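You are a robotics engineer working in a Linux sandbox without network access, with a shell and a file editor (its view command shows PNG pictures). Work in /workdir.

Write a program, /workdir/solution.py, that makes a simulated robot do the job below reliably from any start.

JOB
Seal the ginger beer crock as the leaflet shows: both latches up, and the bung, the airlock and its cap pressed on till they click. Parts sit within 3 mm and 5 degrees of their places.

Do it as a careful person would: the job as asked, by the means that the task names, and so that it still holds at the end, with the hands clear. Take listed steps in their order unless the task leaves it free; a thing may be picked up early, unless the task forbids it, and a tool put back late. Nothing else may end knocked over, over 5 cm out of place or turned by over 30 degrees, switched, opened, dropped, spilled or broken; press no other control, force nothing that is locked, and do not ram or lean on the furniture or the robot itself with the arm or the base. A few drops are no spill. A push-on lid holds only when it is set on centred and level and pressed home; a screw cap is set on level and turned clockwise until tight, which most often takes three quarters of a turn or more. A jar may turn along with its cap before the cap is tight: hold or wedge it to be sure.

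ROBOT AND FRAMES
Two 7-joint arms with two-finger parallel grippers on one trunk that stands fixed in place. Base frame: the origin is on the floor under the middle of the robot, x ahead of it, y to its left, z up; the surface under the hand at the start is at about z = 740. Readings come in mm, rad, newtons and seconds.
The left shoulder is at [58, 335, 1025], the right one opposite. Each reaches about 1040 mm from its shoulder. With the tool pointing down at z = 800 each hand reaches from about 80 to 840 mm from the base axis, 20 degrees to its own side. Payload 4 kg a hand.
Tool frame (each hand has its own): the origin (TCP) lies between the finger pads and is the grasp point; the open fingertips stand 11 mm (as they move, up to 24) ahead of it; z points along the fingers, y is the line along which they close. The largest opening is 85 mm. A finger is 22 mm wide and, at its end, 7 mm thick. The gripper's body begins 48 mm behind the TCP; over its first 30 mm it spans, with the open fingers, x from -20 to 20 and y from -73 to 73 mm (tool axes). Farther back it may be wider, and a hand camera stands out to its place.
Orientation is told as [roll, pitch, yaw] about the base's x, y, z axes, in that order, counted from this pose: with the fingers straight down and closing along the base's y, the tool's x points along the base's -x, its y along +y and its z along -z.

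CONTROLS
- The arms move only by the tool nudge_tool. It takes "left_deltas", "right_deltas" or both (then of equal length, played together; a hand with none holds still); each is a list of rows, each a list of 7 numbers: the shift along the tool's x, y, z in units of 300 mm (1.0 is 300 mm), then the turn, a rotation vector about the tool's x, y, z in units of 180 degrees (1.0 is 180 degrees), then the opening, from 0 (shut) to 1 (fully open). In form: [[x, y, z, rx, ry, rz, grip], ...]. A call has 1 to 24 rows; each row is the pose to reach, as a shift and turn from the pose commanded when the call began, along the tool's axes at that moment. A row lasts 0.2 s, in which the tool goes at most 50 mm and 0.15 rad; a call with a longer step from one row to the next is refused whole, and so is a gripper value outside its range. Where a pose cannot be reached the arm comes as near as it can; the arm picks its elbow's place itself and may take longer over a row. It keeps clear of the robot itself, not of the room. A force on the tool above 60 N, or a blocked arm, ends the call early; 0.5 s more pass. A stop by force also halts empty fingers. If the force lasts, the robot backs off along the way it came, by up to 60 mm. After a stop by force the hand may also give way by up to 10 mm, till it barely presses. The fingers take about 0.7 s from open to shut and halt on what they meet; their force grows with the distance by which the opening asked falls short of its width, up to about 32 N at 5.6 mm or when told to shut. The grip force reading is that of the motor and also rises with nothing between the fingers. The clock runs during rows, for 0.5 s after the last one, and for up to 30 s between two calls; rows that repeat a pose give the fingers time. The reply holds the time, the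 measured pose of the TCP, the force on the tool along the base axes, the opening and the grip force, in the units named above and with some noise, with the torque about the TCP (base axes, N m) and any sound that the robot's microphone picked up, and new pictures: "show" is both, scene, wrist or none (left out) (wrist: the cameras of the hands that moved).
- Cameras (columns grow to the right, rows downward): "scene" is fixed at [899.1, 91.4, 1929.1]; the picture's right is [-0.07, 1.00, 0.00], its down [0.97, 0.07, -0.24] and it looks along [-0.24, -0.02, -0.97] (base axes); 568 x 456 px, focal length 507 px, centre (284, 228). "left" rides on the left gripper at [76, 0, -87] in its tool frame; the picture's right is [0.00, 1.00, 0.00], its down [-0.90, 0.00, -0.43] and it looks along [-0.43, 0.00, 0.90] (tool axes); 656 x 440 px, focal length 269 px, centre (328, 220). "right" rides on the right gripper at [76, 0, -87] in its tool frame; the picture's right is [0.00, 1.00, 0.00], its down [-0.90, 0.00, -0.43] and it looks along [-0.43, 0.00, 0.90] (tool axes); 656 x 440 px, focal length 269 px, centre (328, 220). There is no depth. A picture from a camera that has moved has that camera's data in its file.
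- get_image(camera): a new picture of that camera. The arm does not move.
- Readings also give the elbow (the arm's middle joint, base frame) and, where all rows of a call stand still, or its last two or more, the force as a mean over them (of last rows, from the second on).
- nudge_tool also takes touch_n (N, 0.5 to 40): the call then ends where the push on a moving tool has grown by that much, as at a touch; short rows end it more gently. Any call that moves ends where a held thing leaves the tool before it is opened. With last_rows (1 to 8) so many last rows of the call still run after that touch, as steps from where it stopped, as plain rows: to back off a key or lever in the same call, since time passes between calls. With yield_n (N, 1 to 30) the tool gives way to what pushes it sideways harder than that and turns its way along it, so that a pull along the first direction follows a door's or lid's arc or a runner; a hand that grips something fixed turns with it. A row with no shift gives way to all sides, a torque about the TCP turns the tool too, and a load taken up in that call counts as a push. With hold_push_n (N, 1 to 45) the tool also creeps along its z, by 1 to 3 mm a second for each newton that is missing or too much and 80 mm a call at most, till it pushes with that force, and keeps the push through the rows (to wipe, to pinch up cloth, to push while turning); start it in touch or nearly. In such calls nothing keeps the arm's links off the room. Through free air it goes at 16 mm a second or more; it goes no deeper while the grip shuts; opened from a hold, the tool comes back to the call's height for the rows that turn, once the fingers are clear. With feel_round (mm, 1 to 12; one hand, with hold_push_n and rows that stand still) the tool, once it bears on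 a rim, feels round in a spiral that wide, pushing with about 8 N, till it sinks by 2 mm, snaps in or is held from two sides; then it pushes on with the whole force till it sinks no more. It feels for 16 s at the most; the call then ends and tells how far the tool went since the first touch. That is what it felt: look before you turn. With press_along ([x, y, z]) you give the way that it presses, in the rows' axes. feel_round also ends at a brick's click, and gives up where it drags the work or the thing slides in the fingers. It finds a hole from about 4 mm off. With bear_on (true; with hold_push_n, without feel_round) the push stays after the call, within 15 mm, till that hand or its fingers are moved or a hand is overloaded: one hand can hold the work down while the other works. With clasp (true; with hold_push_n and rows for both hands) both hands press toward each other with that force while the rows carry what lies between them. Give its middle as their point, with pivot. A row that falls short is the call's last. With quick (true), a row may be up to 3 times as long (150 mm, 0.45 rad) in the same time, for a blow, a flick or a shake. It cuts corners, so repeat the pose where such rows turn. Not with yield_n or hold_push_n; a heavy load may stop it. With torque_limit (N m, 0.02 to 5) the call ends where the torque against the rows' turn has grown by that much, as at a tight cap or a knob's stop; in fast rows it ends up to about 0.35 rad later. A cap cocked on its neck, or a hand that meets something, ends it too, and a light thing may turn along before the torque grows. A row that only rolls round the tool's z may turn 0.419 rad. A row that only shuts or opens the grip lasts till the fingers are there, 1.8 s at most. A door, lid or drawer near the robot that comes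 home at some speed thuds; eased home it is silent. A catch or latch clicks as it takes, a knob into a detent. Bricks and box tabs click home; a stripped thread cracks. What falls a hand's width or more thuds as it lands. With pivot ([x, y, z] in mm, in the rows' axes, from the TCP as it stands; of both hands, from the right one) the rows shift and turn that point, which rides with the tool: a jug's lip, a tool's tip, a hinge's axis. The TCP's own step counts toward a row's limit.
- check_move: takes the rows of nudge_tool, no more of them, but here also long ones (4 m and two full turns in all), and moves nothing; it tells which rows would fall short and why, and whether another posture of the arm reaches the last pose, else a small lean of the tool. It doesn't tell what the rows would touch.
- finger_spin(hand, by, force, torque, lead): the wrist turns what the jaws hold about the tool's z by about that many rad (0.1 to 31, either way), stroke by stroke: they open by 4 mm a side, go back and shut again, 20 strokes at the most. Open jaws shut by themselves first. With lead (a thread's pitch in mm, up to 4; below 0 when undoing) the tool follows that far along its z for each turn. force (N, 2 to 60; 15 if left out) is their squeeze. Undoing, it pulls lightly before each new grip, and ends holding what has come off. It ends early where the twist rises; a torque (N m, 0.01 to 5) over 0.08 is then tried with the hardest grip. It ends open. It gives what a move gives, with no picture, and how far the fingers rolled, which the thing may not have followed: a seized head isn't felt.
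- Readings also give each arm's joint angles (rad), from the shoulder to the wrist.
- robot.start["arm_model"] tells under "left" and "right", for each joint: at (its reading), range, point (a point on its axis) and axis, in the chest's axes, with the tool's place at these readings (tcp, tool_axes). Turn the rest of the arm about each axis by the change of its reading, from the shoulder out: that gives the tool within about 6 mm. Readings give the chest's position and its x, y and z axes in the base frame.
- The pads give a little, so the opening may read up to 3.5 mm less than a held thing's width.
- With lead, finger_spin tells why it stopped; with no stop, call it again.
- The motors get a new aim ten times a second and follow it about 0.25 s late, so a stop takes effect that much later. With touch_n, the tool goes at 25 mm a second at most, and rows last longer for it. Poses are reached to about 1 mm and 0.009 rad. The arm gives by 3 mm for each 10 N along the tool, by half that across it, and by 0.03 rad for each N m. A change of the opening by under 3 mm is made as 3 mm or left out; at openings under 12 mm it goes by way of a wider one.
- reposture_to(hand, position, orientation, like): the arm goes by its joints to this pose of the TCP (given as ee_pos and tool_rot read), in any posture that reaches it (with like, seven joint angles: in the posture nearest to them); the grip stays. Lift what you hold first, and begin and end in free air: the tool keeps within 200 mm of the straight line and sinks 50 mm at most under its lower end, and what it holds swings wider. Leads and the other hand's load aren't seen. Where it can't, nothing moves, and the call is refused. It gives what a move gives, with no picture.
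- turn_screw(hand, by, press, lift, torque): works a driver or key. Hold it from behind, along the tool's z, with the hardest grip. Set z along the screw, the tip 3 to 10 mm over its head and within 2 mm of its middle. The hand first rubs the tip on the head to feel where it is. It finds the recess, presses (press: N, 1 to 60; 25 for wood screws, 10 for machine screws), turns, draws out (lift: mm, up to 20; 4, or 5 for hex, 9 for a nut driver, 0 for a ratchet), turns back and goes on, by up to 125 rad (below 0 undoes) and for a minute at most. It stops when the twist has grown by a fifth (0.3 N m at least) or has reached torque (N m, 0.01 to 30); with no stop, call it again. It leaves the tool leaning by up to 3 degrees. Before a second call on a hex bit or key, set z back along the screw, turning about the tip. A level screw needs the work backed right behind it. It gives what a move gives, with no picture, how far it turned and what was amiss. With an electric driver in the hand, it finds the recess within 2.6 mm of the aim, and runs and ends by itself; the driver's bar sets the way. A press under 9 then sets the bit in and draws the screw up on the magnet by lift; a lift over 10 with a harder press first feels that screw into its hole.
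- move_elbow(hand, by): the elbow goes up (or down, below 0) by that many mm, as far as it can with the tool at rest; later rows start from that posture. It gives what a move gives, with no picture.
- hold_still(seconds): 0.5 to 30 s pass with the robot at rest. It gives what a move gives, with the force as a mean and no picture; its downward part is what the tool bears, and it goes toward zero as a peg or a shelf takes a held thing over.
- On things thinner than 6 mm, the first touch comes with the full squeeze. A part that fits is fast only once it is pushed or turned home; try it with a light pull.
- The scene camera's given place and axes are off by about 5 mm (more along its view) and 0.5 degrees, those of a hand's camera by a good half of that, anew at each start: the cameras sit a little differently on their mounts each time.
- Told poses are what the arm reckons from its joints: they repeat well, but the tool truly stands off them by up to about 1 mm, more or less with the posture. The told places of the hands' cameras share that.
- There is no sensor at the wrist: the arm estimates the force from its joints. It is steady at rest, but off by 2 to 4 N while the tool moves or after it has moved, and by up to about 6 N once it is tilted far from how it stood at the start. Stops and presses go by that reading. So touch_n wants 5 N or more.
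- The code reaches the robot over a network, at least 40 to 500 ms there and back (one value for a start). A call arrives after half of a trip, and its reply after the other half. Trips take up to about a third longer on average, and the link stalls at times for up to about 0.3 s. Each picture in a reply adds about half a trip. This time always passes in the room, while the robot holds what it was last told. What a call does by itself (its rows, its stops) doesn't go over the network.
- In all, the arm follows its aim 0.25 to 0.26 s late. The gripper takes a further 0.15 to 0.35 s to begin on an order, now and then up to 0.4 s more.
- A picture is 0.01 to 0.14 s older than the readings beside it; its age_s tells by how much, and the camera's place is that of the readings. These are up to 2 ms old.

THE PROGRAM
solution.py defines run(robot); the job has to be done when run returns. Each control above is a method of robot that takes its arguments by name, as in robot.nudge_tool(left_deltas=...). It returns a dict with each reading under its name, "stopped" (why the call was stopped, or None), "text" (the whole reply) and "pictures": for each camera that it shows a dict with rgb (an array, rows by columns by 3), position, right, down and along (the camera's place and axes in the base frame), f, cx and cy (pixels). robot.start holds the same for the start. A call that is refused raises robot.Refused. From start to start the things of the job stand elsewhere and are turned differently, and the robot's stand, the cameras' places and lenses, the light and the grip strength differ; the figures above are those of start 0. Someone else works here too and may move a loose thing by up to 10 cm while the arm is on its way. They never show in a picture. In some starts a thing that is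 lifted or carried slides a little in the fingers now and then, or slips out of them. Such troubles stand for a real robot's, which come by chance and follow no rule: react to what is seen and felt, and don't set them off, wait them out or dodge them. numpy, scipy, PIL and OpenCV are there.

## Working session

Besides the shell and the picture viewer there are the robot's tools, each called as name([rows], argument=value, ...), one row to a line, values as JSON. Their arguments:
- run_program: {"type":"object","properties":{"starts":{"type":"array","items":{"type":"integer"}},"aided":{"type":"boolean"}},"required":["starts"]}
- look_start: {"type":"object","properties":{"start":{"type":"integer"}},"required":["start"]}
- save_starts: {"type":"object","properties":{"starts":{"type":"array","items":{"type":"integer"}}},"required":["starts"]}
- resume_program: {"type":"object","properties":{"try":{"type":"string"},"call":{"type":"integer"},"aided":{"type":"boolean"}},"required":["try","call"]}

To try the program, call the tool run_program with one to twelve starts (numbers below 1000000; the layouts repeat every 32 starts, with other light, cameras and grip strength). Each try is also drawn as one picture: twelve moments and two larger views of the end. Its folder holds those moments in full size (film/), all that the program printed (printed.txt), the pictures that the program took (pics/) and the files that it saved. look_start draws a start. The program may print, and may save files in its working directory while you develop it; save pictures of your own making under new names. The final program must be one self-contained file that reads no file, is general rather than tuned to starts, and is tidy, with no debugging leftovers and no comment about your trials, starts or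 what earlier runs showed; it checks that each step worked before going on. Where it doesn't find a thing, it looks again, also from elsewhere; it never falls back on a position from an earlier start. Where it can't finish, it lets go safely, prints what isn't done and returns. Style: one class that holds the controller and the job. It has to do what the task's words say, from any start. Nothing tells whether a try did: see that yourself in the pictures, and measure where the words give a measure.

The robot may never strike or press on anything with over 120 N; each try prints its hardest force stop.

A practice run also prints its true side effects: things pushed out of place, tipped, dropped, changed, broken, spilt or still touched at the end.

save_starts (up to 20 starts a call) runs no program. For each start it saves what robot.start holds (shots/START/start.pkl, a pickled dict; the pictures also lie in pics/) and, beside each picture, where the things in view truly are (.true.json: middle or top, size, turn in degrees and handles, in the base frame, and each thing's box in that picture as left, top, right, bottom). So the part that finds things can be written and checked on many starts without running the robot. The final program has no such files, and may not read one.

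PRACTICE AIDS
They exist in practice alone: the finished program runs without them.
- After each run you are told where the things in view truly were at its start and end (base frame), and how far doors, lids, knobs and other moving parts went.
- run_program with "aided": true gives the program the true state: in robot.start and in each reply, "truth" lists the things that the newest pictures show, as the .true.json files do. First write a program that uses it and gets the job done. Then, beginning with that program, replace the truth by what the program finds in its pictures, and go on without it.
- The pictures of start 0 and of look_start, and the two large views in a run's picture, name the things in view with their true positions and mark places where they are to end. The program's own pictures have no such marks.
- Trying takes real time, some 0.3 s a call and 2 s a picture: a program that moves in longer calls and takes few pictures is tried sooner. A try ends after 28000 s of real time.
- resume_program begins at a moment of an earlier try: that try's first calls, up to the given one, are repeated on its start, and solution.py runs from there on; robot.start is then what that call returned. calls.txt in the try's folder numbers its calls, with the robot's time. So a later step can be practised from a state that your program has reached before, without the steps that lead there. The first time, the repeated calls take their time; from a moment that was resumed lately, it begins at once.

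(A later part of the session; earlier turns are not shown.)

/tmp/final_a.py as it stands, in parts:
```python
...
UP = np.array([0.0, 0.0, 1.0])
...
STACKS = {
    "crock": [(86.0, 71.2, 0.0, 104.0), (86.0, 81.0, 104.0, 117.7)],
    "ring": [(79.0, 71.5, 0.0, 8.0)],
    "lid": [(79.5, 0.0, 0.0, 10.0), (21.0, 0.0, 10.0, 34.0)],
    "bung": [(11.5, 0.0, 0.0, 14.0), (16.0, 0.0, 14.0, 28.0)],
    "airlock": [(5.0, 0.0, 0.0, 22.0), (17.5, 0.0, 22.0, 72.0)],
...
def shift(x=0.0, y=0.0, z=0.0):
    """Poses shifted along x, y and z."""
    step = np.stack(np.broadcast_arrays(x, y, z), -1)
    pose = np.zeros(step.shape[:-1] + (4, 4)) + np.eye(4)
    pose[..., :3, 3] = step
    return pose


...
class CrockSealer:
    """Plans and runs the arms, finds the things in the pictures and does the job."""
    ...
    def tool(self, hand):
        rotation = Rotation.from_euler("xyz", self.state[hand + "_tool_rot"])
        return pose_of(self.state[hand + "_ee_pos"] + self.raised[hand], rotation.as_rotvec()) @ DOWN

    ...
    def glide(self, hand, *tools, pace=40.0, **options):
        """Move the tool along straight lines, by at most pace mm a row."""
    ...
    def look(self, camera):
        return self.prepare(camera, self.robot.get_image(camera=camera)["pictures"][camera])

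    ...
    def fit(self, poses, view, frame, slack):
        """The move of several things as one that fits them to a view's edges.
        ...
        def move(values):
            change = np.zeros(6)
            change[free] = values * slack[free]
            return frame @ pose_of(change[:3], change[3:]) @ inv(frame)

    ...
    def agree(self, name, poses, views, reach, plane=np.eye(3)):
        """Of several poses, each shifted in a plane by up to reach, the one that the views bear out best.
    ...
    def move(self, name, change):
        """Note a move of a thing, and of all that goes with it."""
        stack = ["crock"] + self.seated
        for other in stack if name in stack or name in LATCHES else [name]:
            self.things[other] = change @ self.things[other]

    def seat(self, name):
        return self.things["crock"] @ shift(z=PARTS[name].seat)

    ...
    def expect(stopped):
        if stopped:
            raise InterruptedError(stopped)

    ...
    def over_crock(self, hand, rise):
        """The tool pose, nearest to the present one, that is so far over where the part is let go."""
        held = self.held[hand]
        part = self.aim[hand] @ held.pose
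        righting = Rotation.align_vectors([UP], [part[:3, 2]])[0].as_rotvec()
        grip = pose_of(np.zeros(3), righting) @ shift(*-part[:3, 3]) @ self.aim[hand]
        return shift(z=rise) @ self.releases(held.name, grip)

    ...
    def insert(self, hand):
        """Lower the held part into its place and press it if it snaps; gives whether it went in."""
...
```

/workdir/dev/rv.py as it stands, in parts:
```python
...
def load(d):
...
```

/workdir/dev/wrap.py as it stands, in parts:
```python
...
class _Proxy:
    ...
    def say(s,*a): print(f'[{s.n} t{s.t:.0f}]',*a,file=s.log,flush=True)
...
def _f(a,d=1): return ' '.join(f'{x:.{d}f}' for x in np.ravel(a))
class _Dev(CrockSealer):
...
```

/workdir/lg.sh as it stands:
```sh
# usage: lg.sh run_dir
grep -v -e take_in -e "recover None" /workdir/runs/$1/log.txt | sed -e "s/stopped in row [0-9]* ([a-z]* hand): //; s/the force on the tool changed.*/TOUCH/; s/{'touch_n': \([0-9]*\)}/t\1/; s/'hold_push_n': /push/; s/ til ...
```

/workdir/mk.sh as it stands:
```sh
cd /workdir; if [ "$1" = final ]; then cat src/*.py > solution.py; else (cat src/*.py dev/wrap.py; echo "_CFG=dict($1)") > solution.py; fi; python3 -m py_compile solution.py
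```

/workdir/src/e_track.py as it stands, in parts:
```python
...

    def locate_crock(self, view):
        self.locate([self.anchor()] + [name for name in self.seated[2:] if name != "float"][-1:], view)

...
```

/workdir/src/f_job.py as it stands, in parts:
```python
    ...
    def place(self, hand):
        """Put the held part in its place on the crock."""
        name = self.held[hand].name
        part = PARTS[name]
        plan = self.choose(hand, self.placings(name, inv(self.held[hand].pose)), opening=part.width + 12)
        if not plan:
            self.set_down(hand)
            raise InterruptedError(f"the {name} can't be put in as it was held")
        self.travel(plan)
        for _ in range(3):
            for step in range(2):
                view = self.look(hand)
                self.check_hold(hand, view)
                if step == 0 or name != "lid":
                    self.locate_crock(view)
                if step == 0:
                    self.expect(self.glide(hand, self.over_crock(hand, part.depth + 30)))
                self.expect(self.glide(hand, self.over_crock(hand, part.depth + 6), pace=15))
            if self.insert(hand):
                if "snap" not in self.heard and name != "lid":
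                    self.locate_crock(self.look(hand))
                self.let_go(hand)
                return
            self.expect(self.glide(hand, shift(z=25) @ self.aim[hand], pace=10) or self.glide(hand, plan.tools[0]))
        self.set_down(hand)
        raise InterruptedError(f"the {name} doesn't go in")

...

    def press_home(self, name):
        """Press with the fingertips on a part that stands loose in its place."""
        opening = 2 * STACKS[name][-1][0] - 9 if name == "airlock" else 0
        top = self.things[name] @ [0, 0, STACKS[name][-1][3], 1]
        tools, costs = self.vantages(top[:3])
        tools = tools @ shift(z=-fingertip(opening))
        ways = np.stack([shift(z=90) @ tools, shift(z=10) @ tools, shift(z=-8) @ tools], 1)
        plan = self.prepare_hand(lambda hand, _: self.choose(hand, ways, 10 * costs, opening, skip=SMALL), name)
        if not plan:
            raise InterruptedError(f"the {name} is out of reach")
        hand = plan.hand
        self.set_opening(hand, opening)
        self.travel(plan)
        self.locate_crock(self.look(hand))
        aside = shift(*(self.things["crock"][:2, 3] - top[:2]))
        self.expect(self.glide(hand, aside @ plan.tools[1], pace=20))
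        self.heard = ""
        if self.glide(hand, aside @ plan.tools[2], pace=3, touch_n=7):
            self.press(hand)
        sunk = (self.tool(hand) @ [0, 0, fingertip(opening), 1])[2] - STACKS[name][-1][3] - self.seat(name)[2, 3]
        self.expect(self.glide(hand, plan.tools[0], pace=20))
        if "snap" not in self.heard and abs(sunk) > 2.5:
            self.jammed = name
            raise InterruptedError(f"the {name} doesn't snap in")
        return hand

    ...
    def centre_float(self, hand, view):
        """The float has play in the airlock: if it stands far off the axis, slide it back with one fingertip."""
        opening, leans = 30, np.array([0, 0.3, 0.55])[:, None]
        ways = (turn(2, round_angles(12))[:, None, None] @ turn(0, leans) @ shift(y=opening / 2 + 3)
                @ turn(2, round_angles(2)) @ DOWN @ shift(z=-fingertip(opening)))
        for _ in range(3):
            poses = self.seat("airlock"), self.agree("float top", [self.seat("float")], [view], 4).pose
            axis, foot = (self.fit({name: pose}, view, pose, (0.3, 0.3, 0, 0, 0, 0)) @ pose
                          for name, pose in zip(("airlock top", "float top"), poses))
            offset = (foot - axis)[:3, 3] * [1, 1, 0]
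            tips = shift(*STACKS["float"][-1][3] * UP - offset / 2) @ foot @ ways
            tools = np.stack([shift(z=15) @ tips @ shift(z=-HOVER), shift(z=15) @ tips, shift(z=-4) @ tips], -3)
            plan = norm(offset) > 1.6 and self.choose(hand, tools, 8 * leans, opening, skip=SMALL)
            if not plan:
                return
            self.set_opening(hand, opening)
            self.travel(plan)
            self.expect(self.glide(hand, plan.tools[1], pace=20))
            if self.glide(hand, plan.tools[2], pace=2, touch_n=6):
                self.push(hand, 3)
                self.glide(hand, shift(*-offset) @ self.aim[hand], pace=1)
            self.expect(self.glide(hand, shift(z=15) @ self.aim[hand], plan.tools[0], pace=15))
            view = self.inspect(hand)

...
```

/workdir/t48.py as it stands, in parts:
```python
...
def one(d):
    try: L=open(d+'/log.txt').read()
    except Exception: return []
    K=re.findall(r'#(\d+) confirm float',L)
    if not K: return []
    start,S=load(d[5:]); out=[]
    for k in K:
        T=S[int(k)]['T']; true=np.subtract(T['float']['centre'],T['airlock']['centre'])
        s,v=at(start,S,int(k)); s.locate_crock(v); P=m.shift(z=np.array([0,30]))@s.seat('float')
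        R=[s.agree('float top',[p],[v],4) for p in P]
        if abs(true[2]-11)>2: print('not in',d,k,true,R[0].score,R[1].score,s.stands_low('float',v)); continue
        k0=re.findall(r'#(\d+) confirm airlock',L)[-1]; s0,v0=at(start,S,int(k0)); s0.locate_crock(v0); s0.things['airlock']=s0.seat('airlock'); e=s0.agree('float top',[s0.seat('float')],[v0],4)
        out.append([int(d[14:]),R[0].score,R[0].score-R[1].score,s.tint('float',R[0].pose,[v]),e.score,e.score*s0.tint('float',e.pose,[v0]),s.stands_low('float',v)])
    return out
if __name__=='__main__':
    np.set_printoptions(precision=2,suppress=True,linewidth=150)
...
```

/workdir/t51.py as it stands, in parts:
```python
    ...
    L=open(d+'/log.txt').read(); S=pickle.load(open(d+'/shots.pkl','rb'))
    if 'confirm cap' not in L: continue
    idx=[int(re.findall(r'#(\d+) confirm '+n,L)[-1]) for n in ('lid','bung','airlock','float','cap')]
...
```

run_program(starts=[212,213,214,215,216,217,218,219,220,221,222,223], aided=false)

```text
start 212: the program ran to its end; ended at 400 s after 239 calls; force stops 0; side effects: none; picture: runs/047_start212/film.png
truly, at the start (base frame, mm): stoneware crock middle [641.0, 22.0, 799.0], turned 118.0 degrees; sealing ring middle [616.0, -408.0, 756.0], turned -107.0 degrees; crock lid middle [711.0, 310.0, 757.0], turned -76.0 degrees; airlock float middle [654.0, -227.0, 787.0], turned -85.0 degrees; rubber bung middle [604.0, -231.0, 783.0], turned -85.0 degrees; airlock middle [820.0, -364.0, 757.0], turned -3.0 degrees; airlock cap middle [698.0, -223.0, 776.0], turned -85.0 degrees; right crock latch middle [581.0, 132.0, 821.0], turned to 100.0 degrees (shut 0.0, open 100.0); left crock latch middle [700.0, -88.0, 821.0], turned to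 100.0 degrees (shut 0.0, open 100.0); wooden parts block middle [679.0, -225.0, 754.0], turned -85.0 degrees; wooden cross rest middle [616.0, -408.0, 746.0], turned -107.0 degrees
truly, at the end (base frame, mm): stoneware crock middle [642.0, 19.0, 799.0], turned 118.0 degrees; sealing ring middle [641.0, 19.0, 848.0], turned -48.0 degrees; crock lid middle [643.0, 19.0, 869.0], turned -106.0 degrees; rubber bung middle [644.0, 19.0, 886.0], turned -53.0 degrees; airlock middle [644.0, 20.0, 914.0], turned -104.0 degrees; airlock cap middle [644.0, 20.0, 946.0], turned -55.0 degrees; right crock latch middle [600.0, 97.0, 859.0], turned to -0.0 degrees (shut 0.0, open 100.0)
truly, parts that move: right crock latch turns from 0 (shut) to 100 (open) degrees: 100 at the start, -0 to 100 on the way, -0 at the end; left crock latch turns from 0 (shut) to 100 (open) degrees: 100 at the start, 0 to 100 on the way, -0 at the end
The crock is sealed.

start 213: the program ran to its end; ended at 494 s after 268 calls; force stops 0; side effects: none; picture: runs/047_start213/film.png
truly, at the start (base frame, mm): stoneware crock middle [621.0, 16.0, 799.0], turned -64.0 degrees; sealing ring middle [641.0, -346.0, 756.0], turned -85.0 degrees; crock lid middle [533.0, 305.0, 757.0], turned 66.0 degrees; airlock float middle [696.0, -181.0, 787.0], turned -91.0 degrees; rubber bung middle [646.0, -180.0, 783.0], turned -91.0 degrees; airlock middle [754.0, 219.0, 757.0], turned -35.0 degrees; airlock cap middle [741.0, -182.0, 776.0], turned -91.0 degrees; left crock latch middle [567.0, 128.0, 821.0], turned to 100.0 degrees (shut 0.0, open 100.0); right crock latch middle [676.0, -96.0, 821.0], turned to 100.0 degrees (shut 0.0, open 100.0); wooden cross rest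 middle [641.0, -346.0, 746.0], turned -85.0 degrees; wooden parts block middle [721.0, -182.0, 754.0], turned -91.0 degrees
truly, at the end (base frame, mm): stoneware crock middle [624.0, 13.0, 799.0], turned -65.0 degrees; sealing ring middle [624.0, 13.0, 848.0], turned -54.0 degrees; crock lid middle [625.0, 14.0, 869.0], turned 20.0 degrees; airlock float middle [625.0, 14.0, 925.0], turned -76.0 degrees; rubber bung middle [625.0, 14.0, 886.0], turned -77.0 degrees; airlock middle [625.0, 14.0, 914.0], turned 59.0 degrees; airlock cap middle [625.0, 14.0, 946.0], turned -61.0 degrees; left crock latch middle [585.0, 94.0, 859.0], turned to -0.0 degrees (shut 0.0, open 100.0)
truly, parts that move: left crock latch turns from 0 (shut) to 100 (open) degrees: 100 at the start, -0 to 100 on the way, -0 at the end; right crock latch turns from 0 (shut) to 100 (open) degrees: 100 at the start, -0 to 100 on the way, -0 at the end
airlock: the airlock hasn't been seen clearly yet
The crock is sealed.

start 214: the program ran to its end; ended at 342 s after 219 calls; force stops 0; side effects: none; picture: runs/047_start214/film.png
truly, at the start (base frame, mm): stoneware crock middle [684.0, -146.0, 799.0], turned 163.0 degrees; sealing ring middle [729.0, -551.0, 756.0], turned -89.0 degrees; crock lid middle [508.0, 87.0, 757.0], turned 172.0 degrees; airlock float middle [610.0, -340.0, 787.0], turned -90.0 degrees; rubber bung middle [560.0, -340.0, 783.0], turned -90.0 degrees; airlock middle [514.0, -411.0, 757.0], turned 129.0 degrees; airlock cap middle [655.0, -340.0, 776.0], turned -90.0 degrees; right crock latch middle [565.0, -110.0, 821.0], turned to 100.0 degrees (shut 0.0, open 100.0); wooden parts block middle [635.0, -340.0, 754.0], turned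 -90.0 degrees
truly, at the end (base frame, mm): stoneware crock middle [686.0, -147.0, 799.0], turned 162.0 degrees; sealing ring middle [686.0, -147.0, 848.0], turned -30.0 degrees; crock lid middle [687.0, -146.0, 869.0], turned 140.0 degrees; airlock float middle [687.0, -146.0, 925.0], turned -73.0 degrees; rubber bung middle [687.0, -146.0, 886.0], turned -76.0 degrees; airlock middle [687.0, -146.0, 914.0], turned -89.0 degrees; airlock cap middle [687.0, -146.0, 946.0], turned -75.0 degrees; right crock latch middle [602.0, -119.0, 859.0], turned to -0.0 degrees (shut 0.0, open 100.0)
truly, parts that move: right crock latch turns from 0 (shut) to 100 (open) degrees: 100 at the start, -0 to 100 on the way, -0 at the end; left crock latch turns from 0 (shut) to 100 (open) degrees: 100 at the start, -0 to 100 on the way, -0 at the end
lid: the lid isn't where it was
The crock is sealed.

start 215: the program ran to its end; ended at 438 s after 220 calls; force stops 0; side effects: none; picture: runs/047_start215/film.png
truly, at the start (base frame, mm): stoneware crock middle [505.0, -59.0, 799.0], turned 177.0 degrees; sealing ring middle [695.0, -392.0, 756.0], turned -97.0 degrees; crock lid middle [707.0, 368.0, 757.0], turned -128.0 degrees; airlock float middle [635.0, -213.0, 787.0], turned -90.0 degrees; rubber bung middle [585.0, -213.0, 783.0], turned -90.0 degrees; airlock middle [434.0, -293.0, 757.0], turned -132.0 degrees; airlock cap middle [680.0, -213.0, 776.0], turned -90.0 degrees; right crock latch middle [381.0, -53.0, 821.0], turned to 100.0 degrees (shut 0.0, open 100.0); left crock latch middle [630.0, -66.0, 821.0], turned to 100.0 degrees (shut 0.0, open 100.0); wooden parts block middle [660.0, -213.0, 754.0], turned -90.0 degrees
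truly, at the end (base frame, mm): stoneware crock middle [505.0, -61.0, 799.0], turned 176.0 degrees; sealing ring middle [504.0, -61.0, 848.0], turned -66.0 degrees; crock lid middle [506.0, -61.0, 869.0], turned 172.0 degrees; airlock cap middle [506.0, -61.0, 946.0], turned -75.0 degrees; right crock latch middle [416.0, -54.0, 859.0], turned to -0.0 degrees (shut 0.0, open 100.0); left crock latch middle [594.0, -67.0, 859.0], turned to -0.0 degrees (shut 0.0, open 100.0)
truly, parts that move: right crock latch turns from 0 (shut) to 100 (open) degrees: 100 at the start, -0 to 100 on the way, -0 at the end; left crock latch turns from 0 (shut) to 100 (open) degrees: 100 at the start, -0 to 100 on the way, -0 at the end
The crock is sealed.

start 216: the program ran to its end; ended at 333 s after 215 calls; force stops 0; side effects: none; picture: runs/047_start216/film.png
truly, at the start (base frame, mm): stoneware crock middle [613.0, -69.0, 799.0], turned 72.0 degrees; sealing ring middle [790.0, -504.0, 756.0], turned -86.0 degrees; crock lid middle [586.0, 165.0, 757.0], turned -174.0 degrees; airlock float middle [618.0, -265.0, 787.0], turned -108.0 degrees; rubber bung middle [571.0, -249.0, 783.0], turned -108.0 degrees; airlock middle [832.0, -224.0, 757.0], turned -144.0 degrees; airlock cap middle [661.0, -279.0, 776.0], turned -108.0 degrees; right crock latch middle [652.0, 50.0, 821.0], turned to 100.0 degrees (shut 0.0, open 100.0); left crock latch middle [574.0, -187.0, 821.0], turned to 100.0 degrees (shut 0.0, open 100.0); wooden parts block middle [642.0, -273.0, 754.0], turned -108.0 degrees
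truly, at the end (base frame, mm): stoneware crock middle [614.0, -69.0, 799.0], turned 73.0 degrees; sealing ring middle [613.0, -70.0, 848.0], turned -19.0 degrees; crock lid middle [615.0, -68.0, 869.0], turned 172.0 degrees; airlock float middle [614.0, -70.0, 925.0], turned -97.0 degrees; rubber bung middle [615.0, -68.0, 886.0], turned -92.0 degrees; airlock middle [615.0, -68.0, 914.0], turned 161.0 degrees; airlock cap middle [615.0, -68.0, 946.0], turned -104.0 degrees; left crock latch middle [588.0, -154.0, 859.0], turned to -0.0 degrees (shut 0.0, open 100.0)
truly, parts that move: right crock latch turns from 0 (shut) to 100 (open) degrees: 100 at the start, -0 to 100 on the way, -0 at the end; left crock latch turns from 0 (shut) to 100 (open) degrees: 100 at the start, -0 to 100 on the way, -0 at the end
The crock is sealed.

start 217: the program ran to its end; ended at 375 s after 220 calls; force stops 0; side effects: none; picture: runs/047_start217/film.png
truly, at the start (base frame, mm): stoneware crock middle [652.0, -90.0, 799.0], turned 169.0 degrees; sealing ring middle [699.0, -455.0, 756.0], turned -75.0 degrees; crock lid middle [636.0, 245.0, 757.0], turned 66.0 degrees; airlock float middle [671.0, -256.0, 787.0], turned -87.0 degrees; rubber bung middle [621.0, -258.0, 783.0], turned -87.0 degrees; airlock middle [827.0, -83.0, 757.0], turned -103.0 degrees; airlock cap middle [716.0, -254.0, 776.0], turned -87.0 degrees; right crock latch middle [530.0, -67.0, 821.0], turned to 100.0 degrees (shut 0.0, open 100.0); wooden parts block middle [696.0, -255.0, 754.0], turned -87.0 degrees; wooden cross rest middle [699.0, -455.0, 746.0], turned -75.0 degrees; left crock latch middle [775.0, -113.0, 821.0], turned to 100.0 degrees (shut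 0.0, open 100.0)
truly, at the end (base frame, mm): stoneware crock middle [656.0, -91.0, 799.0], turned 170.0 degrees; sealing ring middle [655.0, -90.0, 848.0], turned -30.0 degrees; crock lid middle [659.0, -91.0, 869.0], turned 36.0 degrees; airlock float middle [659.0, -90.0, 925.0], turned -69.0 degrees; rubber bung middle [659.0, -91.0, 886.0], turned -73.0 degrees; airlock middle [659.0, -91.0, 914.0], turned 120.0 degrees; airlock cap middle [659.0, -91.0, 946.0], turned -72.0 degrees; right crock latch middle [569.0, -74.0, 859.0], turned to -0.0 degrees (shut 0.0, open 100.0)
truly, parts that move: right crock latch turns from 0 (shut) to 100 (open) degrees: 100 at the start, -0 to 100 on the way, -0 at the end; left crock latch turns from 0 (shut) to 100 (open) degrees: 100 at the start, -0 to 100 on the way, -0 at the end
The crock is sealed.

start 218: the program ran to its end; ended at 394 s after 242 calls; force stops 0; side effects: none; picture: runs/047_start218/film.png
truly, at the start (base frame, mm): stoneware crock middle [563.0, -21.0, 799.0], turned 62.0 degrees; sealing ring middle [615.0, -402.0, 756.0], turned -81.0 degrees; crock lid middle [473.0, 306.0, 757.0], turned 8.0 degrees; airlock float middle [695.0, -220.0, 787.0], turned -88.0 degrees; rubber bung middle [645.0, -222.0, 783.0], turned -88.0 degrees; airlock middle [771.0, -324.0, 757.0], turned -99.0 degrees; airlock cap middle [740.0, -219.0, 776.0], turned -88.0 degrees; left crock latch middle [505.0, -131.0, 821.0], turned to 100.0 degrees (shut 0.0, open 100.0); right crock latch middle [621.0, 90.0, 821.0], turned to 100.0 degrees (shut 0.0, open 100.0)
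truly, at the end (base frame, mm): stoneware crock middle [638.0, -62.0, 799.0], turned 64.0 degrees; sealing ring middle [638.0, -61.0, 848.0], turned -41.0 degrees; crock lid middle [638.0, -63.0, 869.0], turned -96.0 degrees; airlock float middle [638.0, -62.0, 925.0], turned -70.0 degrees; rubber bung middle [638.0, -63.0, 886.0], turned -75.0 degrees; airlock middle [639.0, -63.0, 914.0], turned -136.0 degrees; airlock cap middle [639.0, -63.0, 946.0], turned -73.0 degrees; left crock latch middle [599.0, -142.0, 859.0], turned to -0.0 degrees (shut 0.0, open 100.0)
truly, parts that move: left crock latch turns from 0 (shut) to 100 (open) degrees: 100 at the start, -0 to 100 on the way, -0 at the end; right crock latch turns from 0 (shut) to 100 (open) degrees: 100 at the start, -0 to 100 on the way, -0 at the end
ring: the crock isn't where it was
The crock is sealed.

start 219: the program ran to its end; ended at 396 s after 238 calls; force stops 0; side effects: none; picture: runs/047_start219/film.png
truly, at the start (base frame, mm): stoneware crock middle [650.0, -111.0, 799.0], turned -24.0 degrees; sealing ring middle [802.0, -524.0, 756.0], turned -119.0 degrees; crock lid middle [738.0, 202.0, 757.0], turned 87.0 degrees; airlock float middle [584.0, -311.0, 787.0], turned -95.0 degrees; rubber bung middle [534.0, -306.0, 783.0], turned -95.0 degrees; airlock middle [546.0, -480.0, 757.0], turned 49.0 degrees; airlock cap middle [628.0, -314.0, 776.0], turned -95.0 degrees; left crock latch middle [536.0, -61.0, 821.0], turned to 100.0 degrees (shut 0.0, open 100.0); wooden parts block middle [608.0, -313.0, 754.0], turned -95.0 degrees; right crock latch middle [764.0, -161.0, 821.0], turned to 100.0 degrees (shut 0.0, open 100.0)
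truly, at the end (base frame, mm): stoneware crock middle [698.0, -38.0, 799.0], turned -24.0 degrees; crock lid middle [699.0, -38.0, 869.0], turned 58.0 degrees; airlock float middle [699.0, -38.0, 925.0], turned -92.0 degrees; rubber bung middle [699.0, -38.0, 886.0], turned -34.0 degrees; airlock middle [699.0, -38.0, 914.0], turned -91.0 degrees; airlock cap middle [699.0, -38.0, 946.0], turned -80.0 degrees; wooden parts block middle [609.0, -313.0, 754.0], turned -95.0 degrees
truly, parts that move: left crock latch turns from 0 (shut) to 100 (open) degrees: 100 at the start, -0 to 100 on the way, -0 at the end; right crock latch turns from 0 (shut) to 100 (open) degrees: 100 at the start, -0 to 100 on the way, -0 at the end
ring: the crock isn't where it was
The crock is sealed.

start 220: the program ran to its end; ended at 404 s after 218 calls; force stops 0; side effects: none; picture: runs/047_start220/film.png
truly, at the start (base frame, mm): stoneware crock middle [581.0, -111.0, 799.0], turned -69.0 degrees; sealing ring middle [613.0, -482.0, 756.0], turned -105.0 degrees; crock lid middle [632.0, 172.0, 757.0], turned 110.0 degrees; airlock float middle [498.0, -305.0, 787.0], turned -102.0 degrees; rubber bung middle [449.0, -295.0, 783.0], turned -102.0 degrees; airlock middle [776.0, -472.0, 757.0], turned -170.0 degrees; airlock cap middle [542.0, -314.0, 776.0], turned -102.0 degrees; right crock latch middle [626.0, -227.0, 821.0], turned to 100.0 degrees (shut 0.0, open 100.0); wooden parts block middle [523.0, -310.0, 754.0], turned -102.0 degrees; left crock latch middle [535.0, 5.0, 821.0], turned to 100.0 degrees (shut 0.0, open 100.0); wooden cross rest middle [613.0, -482.0, 746.0], turned -105.0 degrees
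truly, at the end (base frame, mm): stoneware crock middle [580.0, -111.0, 799.0], turned -68.0 degrees; sealing ring middle [581.0, -111.0, 848.0], turned -79.0 degrees; crock lid middle [581.0, -111.0, 869.0], turned 65.0 degrees; airlock float middle [583.0, -111.0, 925.0], turned -86.0 degrees; rubber bung middle [581.0, -111.0, 886.0], turned -87.0 degrees; airlock middle [581.0, -111.0, 914.0], turned -135.0 degrees; airlock cap middle [582.0, -111.0, 946.0], turned -80.0 degrees; right crock latch middle [613.0, -194.0, 859.0], turned to -0.0 degrees (shut 0.0, open 100.0); wooden parts block middle [523.0, -310.0, 754.0], turned -102.0 degrees; left crock latch middle [548.0, -29.0, 859.0], turned to -0.0 degrees (shut 0.0, open 100.0)
truly, parts that move: right crock latch turns from 0 (shut) to 100 (open) degrees: 100 at the start, -0 to 100 on the way, -0 at the end; left crock latch turns from 0 (shut) to 100 (open) degrees: 100 at the start, -0 to 100 on the way, -0 at the end
The crock is sealed.

start 221: the program ran to its end; ended at 451 s after 266 calls; force stops 0; side effects: none; picture: runs/047_start221/film.png
truly, at the start (base frame, mm): stoneware crock middle [609.0, -94.0, 799.0], turned 39.0 degrees; sealing ring middle [710.0, -539.0, 756.0], turned -66.0 degrees; crock lid middle [758.0, 186.0, 757.0], turned 78.0 degrees; airlock float middle [711.0, -341.0, 787.0], turned -81.0 degrees; rubber bung middle [662.0, -349.0, 783.0], turned -81.0 degrees; airlock middle [989.0, -408.0, 757.0], turned -17.0 degrees; airlock cap middle [756.0, -334.0, 776.0], turned -81.0 degrees; left crock latch middle [512.0, -172.0, 821.0], turned to 100.0 degrees (shut 0.0, open 100.0); wooden parts block middle [736.0, -337.0, 754.0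], turned -81.0 degrees; right crock latch middle [706.0, -15.0, 821.0], turned to 100.0 degrees (shut 0.0, open 100.0)
truly, at the end (base frame, mm): stoneware crock middle [604.0, -16.0, 799.0], turned 40.0 degrees; sealing ring middle [603.0, -17.0, 848.0], turned 22.0 degrees; crock lid middle [605.0, -16.0, 869.0], turned 48.0 degrees; airlock middle [605.0, -16.0, 914.0], turned -75.0 degrees; airlock cap middle [605.0, -15.0, 946.0], turned -51.0 degrees; left crock latch middle [536.0, -73.0, 859.0], turned to -0.0 degrees (shut 0.0, open 100.0)
truly, parts that move: left crock latch turns from 0 (shut) to 100 (open) degrees: 100 at the start, -0 to 100 on the way, -0 at the end; right crock latch turns from 0 (shut) to 100 (open) degrees: 100 at the start, -0 to 100 on the way, -0 at the end
ring: the crock isn't where it was
The crock is sealed.

start 222: the program ran to its end; ended at 399 s after 243 calls; force stops 0; side effects: none; picture: runs/047_start222/film.png
truly, at the start (base frame, mm): stoneware crock middle [617.0, 21.0, 799.0], turned 123.0 degrees; sealing ring middle [695.0, -344.0, 756.0], turned -88.0 degrees; crock lid middle [732.0, 312.0, 757.0], turned 25.0 degrees; airlock float middle [768.0, -166.0, 787.0], turned -92.0 degrees; rubber bung middle [718.0, -165.0, 783.0], turned -92.0 degrees; airlock middle [815.0, 62.0, 757.0], turned 76.0 degrees; airlock cap middle [813.0, -168.0, 776.0], turned -92.0 degrees; right crock latch middle [548.0, 125.0, 821.0], turned to 100.0 degrees (shut 0.0, open 100.0); left crock latch middle [686.0, -83.0, 821.0], turned to 100.0 degrees (shut 0.0, open 100.0)
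truly, at the end (base frame, mm): stoneware crock middle [619.0, 19.0, 799.0], turned 123.0 degrees; sealing ring middle [619.0, 18.0, 848.0], turned -58.0 degrees; crock lid middle [620.0, 19.0, 869.0], turned -5.0 degrees; airlock float middle [620.0, 20.0, 925.0], turned -77.0 degrees; rubber bung middle [620.0, 19.0, 886.0], turned -78.0 degrees; airlock middle [620.0, 19.0, 914.0], turned 180.0 degrees; airlock cap middle [621.0, 19.0, 946.0], turned -78.0 degrees; right crock latch middle [571.0, 93.0, 859.0], turned to -0.0 degrees (shut 0.0, open 100.0)
truly, parts that move: right crock latch turns from 0 (shut) to 100 (open) degrees: 100 at the start, -0 to 100 on the way, -0 at the end; left crock latch turns from 0 (shut) to 100 (open) degrees: 100 at the start, -0 to 100 on the way, -0 at the end
The crock is sealed.

start 223: the program ran to its end; ended at 407 s after 247 calls; force stops 0; side effects: none; picture: runs/047_start223/film.png
truly, at the start (base frame, mm): stoneware crock middle [567.0, -65.0, 799.0], turned -121.0 degrees; sealing ring middle [613.0, -446.0, 756.0], turned -84.0 degrees; crock lid middle [688.0, 247.0, 757.0], turned 58.0 degrees; airlock float middle [657.0, -286.0, 787.0], turned -88.0 degrees; rubber bung middle [607.0, -287.0, 783.0], turned -88.0 degrees; airlock middle [784.0, -7.0, 757.0], turned 5.0 degrees; airlock cap middle [702.0, -284.0, 776.0], turned -88.0 degrees; right crock latch middle [503.0, -172.0, 821.0], turned to 100.0 degrees (shut 0.0, open 100.0); left crock latch middle [631.0, 42.0, 821.0], turned to 100.0 degrees (shut 0.0, open 100.0); wooden parts block middle [682.0, -285.0, 754.0], turned -88.0 degrees; wooden cross rest middle [613.0, -446.0, 746.0], turned -84.0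 degrees
truly, at the end (base frame, mm): stoneware crock middle [570.0, -61.0, 799.0], turned -121.0 degrees; sealing ring middle [569.0, -60.0, 848.0], turned -56.0 degrees; crock lid middle [570.0, -61.0, 869.0], turned 14.0 degrees; airlock middle [571.0, -61.0, 914.0], turned -104.0 degrees; airlock cap middle [571.0, -61.0, 946.0], turned -58.0 degrees; right crock latch middle [524.0, -137.0, 859.0], turned to -0.0 degrees (shut 0.0, open 100.0)
truly, parts that move: right crock latch turns from 0 (shut) to 100 (open) degrees: 100 at the start, -0 to 100 on the way, -0 at the end; left crock latch turns from 0 (shut) to 100 (open) degrees: 100 at the start, -0 to 100 on the way, -0 at the end
The crock is sealed.
```

```bash
cd /workdir && export OMP_NUM_THREADS=1 && sh mk.sh "" && cat > t57.py <<'E'
# lid-crock offset by vision at several moments
from dev.rv import *
import re
from multiprocessing import Pool
def off(s,v):
    if 'lid' not in s.things: s.things['lid']=s.seat('lid')
    P={}
    for n in ('lid','crock'):
        p=s.things[n] if n=='crock' else s.seat('lid')
        p=s.agree(n,[p],[v],4).pose
        P[n]=(s.fit({n:p},v,p,(1,1,0,0,0,0))@p)[:2,3]
    return P['lid']-P['crock']
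def one(d):
    L=open(d+'/log.txt').read()
    if 'confirm cap' not in L: return None
    start,S=load(d[5:]); out=[]
    idx=[int(re.findall(r'#(\d+) confirm '+n,L)[-1]) for n in ('lid','bung','airlock','cap')]
    idx.insert(1,int(re.findall(r'#(\d+) hold bung',L)[-2]))
    for k in idx:
        s,v=at(start,S,k); T=S[k]['T']; out.append([*off(s,v),*np.subtract(T['lid']['centre'],T['crock']['centre'])[:2]])
    return d,np.array(out)
if __name__=='__main__':
    np.set_printoptions(precision=1,suppress=True,linewidth=170)
    D=sorted(sum((glob.glob('runs/'+a) for a in sys.argv[1:]),[])); R=[r for r in Pool(2).map(one,D,1) if r]
    for d,r in R: print(d[5:],r[:,:2].ravel(),r[[0,-1],2:].ravel().astype(int))
    A=np.array([r for _,r in R]); np.set_printoptions(precision=2); print('vision',A[:,:,:2].mean(0).ravel(),A[:,:,:2].std(0).ravel()); print('truth',A[:,:,2:].mean(0).ravel()); e=A[:,:,:2]-A[:,:,2:]; print('err',e.std(0).ravel())
E
python3 t57.py '042_*' '040_*' '036_*'
```

```text
036_start64 [-0.4  0.7 -0.4  0.8 -0.3  0.6 -0.1  0.4 -0.1  0.4] [-1  1  0  1]
036_start65 [1.1 0.4 0.8 0.7 0.9 0.8 1.2 1.1 0.9 0.9] [1 1 1 1]
036_start66 [-0.8 -0.5 -0.8 -0.1 -0.2  0.  -0.5  0.  -0.2  0.8] [-1 -1  0  1]
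036_start67 [-0.3 -1.6 -0.3 -1.3 -0.1 -1.  -0.4 -1.1 -0.2 -1. ] [ 0 -2  0 -1]
036_start68 [ 0.5 -0.2  0.4 -0.1  0.6  0.   0.7 -0.1  0.5  0.1] [1 0 1 0]
036_start69 [ 1.  -0.5  1.1 -0.5  1.3 -0.4  0.9  0.3  1.4 -0.5] [1 0 1 0]
036_start70 [ 0.6 -0.4  0.8 -0.2  1.4  0.3  0.8  0.2  1.2  0.1] [0 0 1 0]
036_start71 [ 1.6 -1.2  1.8 -1.2  1.8 -1.2  3.5 -2.1  1.2 -0.8] [ 1 -1  1 -1]
036_start72 [ 0.8 -0.3  0.9 -0.2  1.3 -0.1  1.2 -0.6  1.3  0.1] [1 0 1 0]
036_start73 [-0.4 -0.8 -0.8 -1.  -0.3 -0.9 -0.1 -0.6  0.2 -0.3] [ 0 -1  0 -1]
036_start74 [ 1.4 -0.6  1.4 -0.6  1.5 -0.5  1.4 -0.4  1.4 -0.3] [ 2 -1  2  0]
036_start75 [-0.9 -1.1 -0.9 -0.8 -0.3 -0.4 -0.8 -3.  -0.4 -0.3] [-1 -2 -1  0]
040_start96 [ 0.6  0.5  0.5  0.6 -0.5  1.2 -0.6  1.  -0.2  1.1] [ 0  0 -1  2]
040_start97 [0.5 0.4 0.5 0.7 0.6 0.7 0.5 1.8 0.7 1. ] [1 1 1 1]
042_start106 [0.3 0.2 3.5 2.6 0.6 0.6 0.7 0.7 0.8 0.8] [0 0 1 1]
042_start107 [ 0.8 -0.4  0.7 -0.2  0.8 -0.1  0.7 -0.8  0.9 -0.2] [ 1 -1  1 -1]
042_start108 [ 0.5 -0.3  0.8 -0.2  0.9 -0.1  1.  -0.   1.  -0.1] [0 0 1 0]
042_start109 [0.8 0.4 0.8 0.9 0.7 0.7 0.6 0.3 0.9 0.6] [1 1 1 0]
042_start110 [-0.6  0.  -0.5  0.3 -0.1  0.4 -1.4 -3.2  0.   0.4] [-1  1  0  1]
042_start111 [-0.1 -0.1  0.2  0.1  0.3  0.2  0.1  0.2  0.4  0.2] [0 0 1 0]
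042_start112 [ 1.1 -0.1  1.1 -0.   1.3  0.2  0.9 -1.2  1.4  0.4] [1 0 1 0]
042_start113 [0.6 0.6 0.6 0.7 0.7 0.8 1.  1.2 0.8 1.1] [0 1 1 1]
042_start114 [ 1.2 -0.5  1.3 -0.3  1.5 -0.1  1.4 -0.1  1.4 -0.1] [ 2 -1  1  0]
042_start115 [ 0.8 -0.8  0.6 -0.1  0.6 -0.   0.4 -0.2  0.6  0.2] [1 0 1 0]
042_start116 [ 0.3 -1.   0.  -0.7  0.1 -0.8 -0.2 -0.8  0.2 -0.6] [ 0 -1  0 -1]
042_start117 [0.8 0.  1.  0.3 1.1 0.5 1.1 0.7 1.  0.3] [1 0 1 0]
vision [ 0.46 -0.27  0.59  0.    0.62  0.05  0.54 -0.24  0.65  0.17] [0.66 0.58 0.91 0.79 0.66 0.6  0.93 1.16 0.57 0.56]
truth [ 0.42 -0.19  0.35  0.    0.69  0.15  0.69  0.08  0.65  0.15]
err [0.41 0.47 0.76 0.49 0.37 0.4  0.65 1.1  0.35 0.4 ]
```

```bash
cd /workdir && export OMP_NUM_THREADS=1 && cat > /tmp/e1.py <<'E'
from dev.ed import *
rep('''    def locate_crock(self, view):''','''    def pinpoint(self, name, pose, view, reach):
        """Where a round thing stands at a known height, at most reach off a pose."""
        pose = self.agree(name, [pose], [view], reach).pose
        return (self.fit({name: pose}, view, pose, (0.3, 0.3, 0, 0, 0, 0)) @ pose)[:3, 3]

    def locate_crock(self, view):''')
rep('''            poses = self.seat("airlock"), self.agree("float top", [self.seat("float")], [view], 4).pose
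            axis, foot = (self.fit({name: pose}, view, pose, (0.3, 0.3, 0, 0, 0, 0)) @ pose
                          for name, pose in zip(("airlock top", "float top"), poses))
            offset = (foot - axis)[:3, 3] * [1, 1, 0]
            tips = shift(*STACKS["float"][-1][3] * UP - offset / 2) @ foot @ ways
''','''            foot = self.pinpoint("float top", self.seat("float"), view, 4)
            offset = (foot - self.pinpoint("airlock top", self.seat("airlock"), view, 0)) * [1, 1, 0]
            tips = shift(*foot + STACKS["float"][-1][3] * UP - offset / 2) @ ways
''')
rep('''                if "snap" not in self.heard and name != "lid":
                    self.locate_crock(self.look(hand))
''','''                if name == "lid":
                    self.centre_lid(hand)
                elif "snap" not in self.heard:
                    self.locate_crock(self.look(hand))
''')
rep('''    def press_home(self, name):''','''    def centre_lid(self, hand):
        """The lid has play in the crock's mouth: while it is seen off the middle, lift it and set it down anew."""
        for _ in range(3):
            view = self.look(hand)
            offset = (self.pinpoint("lid", self.seat("lid"), view, 4)
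                      - self.pinpoint("crock", self.things["crock"], view, 4))
            if norm(offset[:2]) < 0.9:
                return
            middle = (self.tool(hand) @ self.held[hand].pose)[:3, 3] - offset
            self.move("crock", shift(*(middle - self.things["crock"][:3, 3])[:2]))
            self.expect(self.glide(hand, shift(z=4) @ self.aim[hand], self.over_crock(hand, 4), pace=3))
            if not self.insert(hand):
                raise InterruptedError("the lid doesn't go in")

    def press_home(self, name):''')
E
PYTHONPATH=. python3 /tmp/e1.py; cat >> dev/wrap.py <<'E'
def _pin(s,name,pose,view,reach):
    r=CrockSealer.pinpoint(s,name,pose,view,reach); t=s.robot.T.get(name.split()[0],{}).get('centre')
    s.say(f'#{view.id} pin',name,_f(r[:2],2),f'{s.sc[-1]:.2f}',t); return r
_Dev.pinpoint=_pin
E
sh mk.sh ""
```

```text
(no output)
```

run_program(starts=[217,71,114], aided=true)

```text
start 217: the program ran to its end; ended at 374 s after 224 calls; force stops 0; side effects: none; picture: runs/048_start217/film.png
truly, at the start (base frame, mm): stoneware crock middle [652.0, -90.0, 799.0], turned 169.0 degrees; sealing ring middle [699.0, -455.0, 756.0], turned -75.0 degrees; crock lid middle [636.0, 245.0, 757.0], turned 66.0 degrees; airlock float middle [671.0, -256.0, 787.0], turned -87.0 degrees; rubber bung middle [621.0, -258.0, 783.0], turned -87.0 degrees; airlock middle [827.0, -83.0, 757.0], turned -103.0 degrees; airlock cap middle [716.0, -254.0, 776.0], turned -87.0 degrees; right crock latch middle [530.0, -67.0, 821.0], turned to 100.0 degrees (shut 0.0, open 100.0); wooden parts block middle [696.0, -255.0, 754.0], turned -87.0 degrees; wooden cross rest middle [699.0, -455.0, 746.0], turned -75.0 degrees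; left crock latch middle [775.0, -113.0, 821.0], turned to 100.0 degrees (shut 0.0, open 100.0)
truly, at the end (base frame, mm): stoneware crock middle [656.0, -90.0, 799.0], turned 169.0 degrees; crock lid middle [656.0, -90.0, 869.0], turned 36.0 degrees; airlock float middle [656.0, -89.0, 925.0], turned -69.0 degrees; rubber bung middle [656.0, -90.0, 886.0], turned -73.0 degrees; airlock middle [656.0, -89.0, 914.0], turned 121.0 degrees; airlock cap middle [656.0, -89.0, 946.0], turned -72.0 degrees; right crock latch middle [568.0, -74.0, 859.0], turned to -0.0 degrees (shut 0.0, open 100.0)
truly, parts that move: right crock latch turns from 0 (shut) to 100 (open) degrees: 100 at the start, -0 to 100 on the way, -0 at the end; left crock latch turns from 0 (shut) to 100 (open) degrees: 100 at the start, -0 to 100 on the way, -0 at the end
The crock is sealed.

start 71: the program ran to its end; ended at 373 s after 224 calls; force stops 0; side effects: none; picture: runs/048_start71/film.png
truly, at the start (base frame, mm): stoneware crock middle [544.0, -174.0, 799.0], turned 144.0 degrees; sealing ring middle [691.0, -556.0, 756.0], turned -104.0 degrees; crock lid middle [577.0, 176.0, 757.0], turned -18.0 degrees; airlock float middle [652.0, -348.0, 787.0], turned -92.0 degrees; rubber bung middle [602.0, -346.0, 783.0], turned -92.0 degrees; airlock middle [741.0, -227.0, 757.0], turned -126.0 degrees; airlock cap middle [697.0, -349.0, 776.0], turned -92.0 degrees; right crock latch middle [442.0, -101.0, 821.0], turned to 100.0 degrees (shut 0.0, open 100.0); left crock latch middle [645.0, -246.0, 821.0], turned to 100.0 degrees (shut 0.0, open 100.0); wooden parts block middle [677.0, -348.0, 754.0], turned -92.0 degrees; wooden cross rest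 middle [691.0, -556.0, 746.0], turned -104.0 degrees
truly, at the end (base frame, mm): stoneware crock middle [545.0, -176.0, 799.0], turned 144.0 degrees; sealing ring middle [545.0, -175.0, 848.0], turned -44.0 degrees; crock lid middle [546.0, -176.0, 869.0], turned -63.0 degrees; airlock middle [547.0, -176.0, 914.0], turned 104.0 degrees; airlock cap middle [547.0, -175.0, 946.0], turned -77.0 degrees; right crock latch middle [473.0, -123.0, 859.0], turned to -0.0 degrees (shut 0.0, open 100.0); left crock latch middle [617.0, -228.0, 859.0], turned to -0.0 degrees (shut 0.0, open 100.0)
truly, parts that move: right crock latch turns from 0 (shut) to 100 (open) degrees: 100 at the start, -0 to 100 on the way, -0 at the end; left crock latch turns from 0 (shut) to 100 (open) degrees: 100 at the start, -0 to 100 on the way, -0 at the end
The crock is sealed.

start 114: the program ran to its end; ended at 447 s after 223 calls; force stops 0; side effects: none; picture: runs/048_start114/film.png
truly, at the start (base frame, mm): stoneware crock middle [684.0, -71.0, 799.0], turned -59.0 degrees; sealing ring middle [718.0, -429.0, 756.0], turned -96.0 degrees; crock lid middle [767.0, 208.0, 757.0], turned -128.0 degrees; airlock float middle [739.0, -272.0, 787.0], turned -89.0 degrees; rubber bung middle [689.0, -273.0, 783.0], turned -89.0 degrees; airlock middle [508.0, -270.0, 757.0], turned 111.0 degrees; airlock cap middle [784.0, -270.0, 776.0], turned -89.0 degrees; left crock latch middle [621.0, 36.0, 821.0], turned to 100.0 degrees (shut 0.0, open 100.0); right crock latch middle [748.0, -178.0, 821.0], turned to 100.0 degrees (shut 0.0, open 100.0); wooden cross rest middle [718.0, -429.0, 746.0], turned -96.0 degrees; wooden parts block middle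 [764.0, -271.0, 754.0], turned -89.0 degrees
truly, at the end (base frame, mm): stoneware crock middle [687.0, -74.0, 799.0], turned -59.0 degrees; crock lid middle [687.0, -74.0, 869.0], turned -157.0 degrees; rubber bung middle [687.0, -74.0, 886.0], turned -73.0 degrees; airlock middle [687.0, -74.0, 914.0], turned -104.0 degrees; airlock cap middle [687.0, -74.0, 946.0], turned -74.0 degrees
truly, parts that move: left crock latch turns from 0 (shut) to 100 (open) degrees: 100 at the start, -0 to 100 on the way, -0 at the end; right crock latch turns from 0 (shut) to 100 (open) degrees: 100 at the start, 0 to 100 on the way, -0 at the end
The crock is sealed.
```

```bash
cd /workdir && for s in 217 71 114; do echo "-- $s"; sh lg.sh 048_start$s | sed -n '/===== lid/,/===== first/p' | tail -n +8 | cut -c1-110;  sh lg.sh 048_start$s | grep -E "pin (float|airl)|float-air"; done; python3 t57.py '048_*'
```

```text
-- 217
[66 t124] calibrate left 0.9 1.2 3.3 0.37 -0.26 0.29 dz -0.1 err 0.3 -0.4 -0.1
[66 t124] pick lid left cost 4.4 lean 10 open 64
[69 t135] #26 locate lid 0.93 636.0 245.2 740.0 err 0.0 0.2 0.0
[71 t137] #27 locate lid 0.90 636.1 245.0 740.0 err 0.1 0.0 0.0
[73 t141]    l t12 [634.6, 246.1, 777.8] F [-1, 0, 0] w 64.4  
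[75 t143] #28 hold lid 0.93 d -0.5 -0.0 0.9 w 41.6 err -0.2 0.0 -1.0 true -1.9 -0.1 20.4
[78 t147] #29 hold lid 0.89 d 0.0 -0.1 0.0 w 41.6 err -0.1 0.3 -1.5 true -1.8 0.2 20.0
[81 t151] #30 hold lid 0.87 d 0.1 -0.1 -0.2 w 41.6 err -0.6 0.5 -1.8 tilt 0.4/0 true -1.1 -0.3 19.6
[81 t151] #30 locate crock 0.87 652.8 -89.9 740.0 err 0.8 0.1 -0.1
[84 t154] #31 hold lid 0.89 d 0.0 0.1 -0.0 w 41.6 err 0.2 -0.1 -1.3 tilt 0.2/0 true -2.1 0.1 19.9
[86 t158]    l t7 [652.3, -88.9, 889.5] F [0, 0, -3] w 41.6  TOUCH
[87 t158] #32 pin lid 653.03 -90.29 0.85 [653.0, -90.0, 869.0]
[87 t158] #32 pin crock 652.00 -89.66 0.77 [652.0, -90.0, 799.0]
[89 t162]    l t7 [651.5, -88.1, 889.5] F [-2, 1, -2] w 41.6  TOUCH
[90 t162] #33 pin lid 652.28 -89.51 0.84 [652.0, -89.0, 869.0]
[90 t162] #33 pin crock 651.97 -89.74 0.77 [652.0, -90.0, 799.0]
[94 t167] #34 confirm lid 0.89 1.00 err 0.1 -0.7 0.0
[94 t167] ===== first latch cpu 39
[197 t333] float-airlock [-1.  1. 11.] lean 10
[197 t333] #60 pin float top 655.29 -88.50 0.64 [655.0, -89.0, 925.0]
[197 t333] #60 pin airlock top 656.21 -88.69 0.54 [656.0, -90.0, 914.0]
[223 t370] float-airlock [ 0.  0. 11.] lean 10
-- 71
[64 t120] calibrate left 1.2 -2.2 2.6 0.23 -0.09 -0.04 dz 0.0 err -0.1 0.1 -0.1
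[64 t120] pick lid left cost 4.7 lean 10 open 64
[67 t131] #26 locate lid 0.92 577.0 175.8 740.0 err 0.0 -0.2 0.0
[69 t132] #27 locate lid 0.92 576.9 176.3 740.0 err -0.1 0.3 0.0
[71 t136]    l t12 [575.1, 177.9, 777.4] F [-1, 0, 1] w 64.4  
[73 t138] #28 hold lid 0.94 d -0.7 -0.0 0.9 w 40.7 err -0.9 0.4 -1.0 tilt 0.2/0 true -0.8 -0.6 20.9
[76 t142] #29 hold lid 0.90 d -0.2 -0.1 -0.0 w 40.7 err 0.2 0.5 -1.2 tilt 0.2/0 true -1.4 0.3 20.7
[79 t146] #30 hold lid 0.86 d 0.1 0.1 -0.2 w 40.7 err 0.2 0.5 -0.9 tilt 0.1/0 true -1.2 0.1 20.8
[79 t146] #30 locate crock 0.89 544.1 -173.3 740.0 err 0.1 0.7 -0.1
[82 t149] #31 hold lid 0.88 d 0.1 -0.0 -0.0 w 40.7 err 0.1 0.8 -1.5 tilt 0.2/0 true -0.7 -0.1 20.2
[84 t153]    l t7 [544.6, -171.5, 889.6] F [-2, 0, 1] w 40.7  TOUCH
[85 t153] #32 pin lid 544.14 -173.43 0.82 [544.0, -174.0, 869.0]
[85 t153] #32 pin crock 543.92 -173.00 0.78 [544.0, -174.0, 799.0]
[89 t158] #33 confirm lid 0.90 1.00 err 0.1 0.7 0.0
[89 t158] ===== first latch cpu 39
[197 t334] float-airlock [ 0.  0. 11.] lean 0
[197 t334] #59 pin float top 545.89 -174.67 0.71 [546.0, -176.0, 925.0]
[197 t334] #59 pin airlock top 545.84 -174.85 0.49 [546.0, -176.0, 914.0]
[223 t370] float-airlock [ 0.  0. 11.] lean 0
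-- 114
[64 t140] calibrate left -1.2 3.4 3.5 0.15 -0.23 0.28 dz -0.0 err 0.4 0.3 -0.1
[64 t140] pick lid left cost 4.8 lean 10 open 64
[67 t152] #26 locate lid 0.93 767.1 207.8 740.0 err 0.1 -0.2 0.0
[69 t154] #27 locate lid 0.92 767.4 207.3 740.0 err 0.4 -0.7 0.0
[71 t160]    l t12 [765.1, 208.6, 776.9] F [0, 0, 1] w 64.3  
[73 t162] #28 hold lid 0.93 d -0.7 0.0 1.0 w 41.6 err -0.8 -0.0 -1.1 tilt 0.2/0 true -1.1 -0.2 20.5
[76 t166] #29 hold lid 0.90 d -0.0 0.0 -0.0 w 41.6 err -0.5 0.2 -0.7 tilt 0.2/0 true -1.5 0.1 20.7
[79 t171] #30 hold lid 0.87 d 0.2 -0.1 -0.2 w 41.6 err 0.1 0.2 -0.2 tilt 0.2/0 true -1.9 0.2 21.0
[79 t171] #30 locate crock 0.81 685.5 -70.4 740.0 err 1.5 0.6 -0.1
[82 t176] #31 hold lid 0.89 d 0.0 0.1 0.1 w 41.6 err -0.0 0.1 -1.1 tilt 0.1/0 true -1.8 0.0 20.2
[84 t181]    l t7 [684.7, -69.1, 889.4] F [0, -2, -2] w 41.6  TOUCH
[85 t181] #32 pin lid 685.84 -70.34 0.84 [686.0, -71.0, 869.0]
[85 t181] #32 pin crock 684.04 -70.67 0.76 [684.0, -71.0, 799.0]
[87 t186]    l t7 [682.6, -69.9, 889.3] F [-1, -1, -1] w 41.6  TOUCH
[88 t186] #33 pin lid 683.77 -71.01 0.84 [684.0, -71.0, 869.0]
[88 t186] #33 pin crock 683.94 -70.62 0.78 [684.0, -71.0, 799.0]
[92 t192] #34 confirm lid 0.90 1.00 err 0.2 0.3 0.0
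[92 t192] ===== first latch cpu 38
[196 t397] float-airlock [-1.  1. 11.] lean 10
[196 t397] #60 pin float top 685.08 -72.31 0.58 [686.0, -73.0, 925.0]
[196 t397] #60 pin airlock top 686.17 -73.20 0.56 [687.0, -74.0, 914.0]
[222 t442] float-airlock [-1.  1. 11.] lean 10
048_start114 [-0.3 -0.4 -0.6 -0.  -0.4  0.1 -0.4  0.1 -0.3  0.2] [0 0 0 0]
048_start217 [ 0.1  0.4  4.   0.4  0.3  0.6 -0.1  1.1  0.3  0.6] [0 1 0 0]
048_start71 [ 0.2 -0.4  0.5 -0.2  0.9 -0.   3.5 -1.   0.9  0.1] [0 0 1 0]
vision [ 0.01 -0.16  1.28  0.05  0.26  0.22  1.    0.06  0.33  0.31] [0.24 0.37 1.94 0.25 0.53 0.29 1.75 0.89 0.49 0.24]
truth [ 0.    0.33 -0.33  0.    0.    0.    0.33  0.    0.33  0.  ]
err [0.24 0.1  1.66 0.25 0.29 0.29 1.28 0.89 0.26 0.24]
```

```bash
cd /workdir && sh mk.sh final && awk 'length>120' solution.py | wc -l; cp solution.py /tmp/final_b.py; rm -rf src_bak7; cp -r src src_bak7
```

```text
0
```

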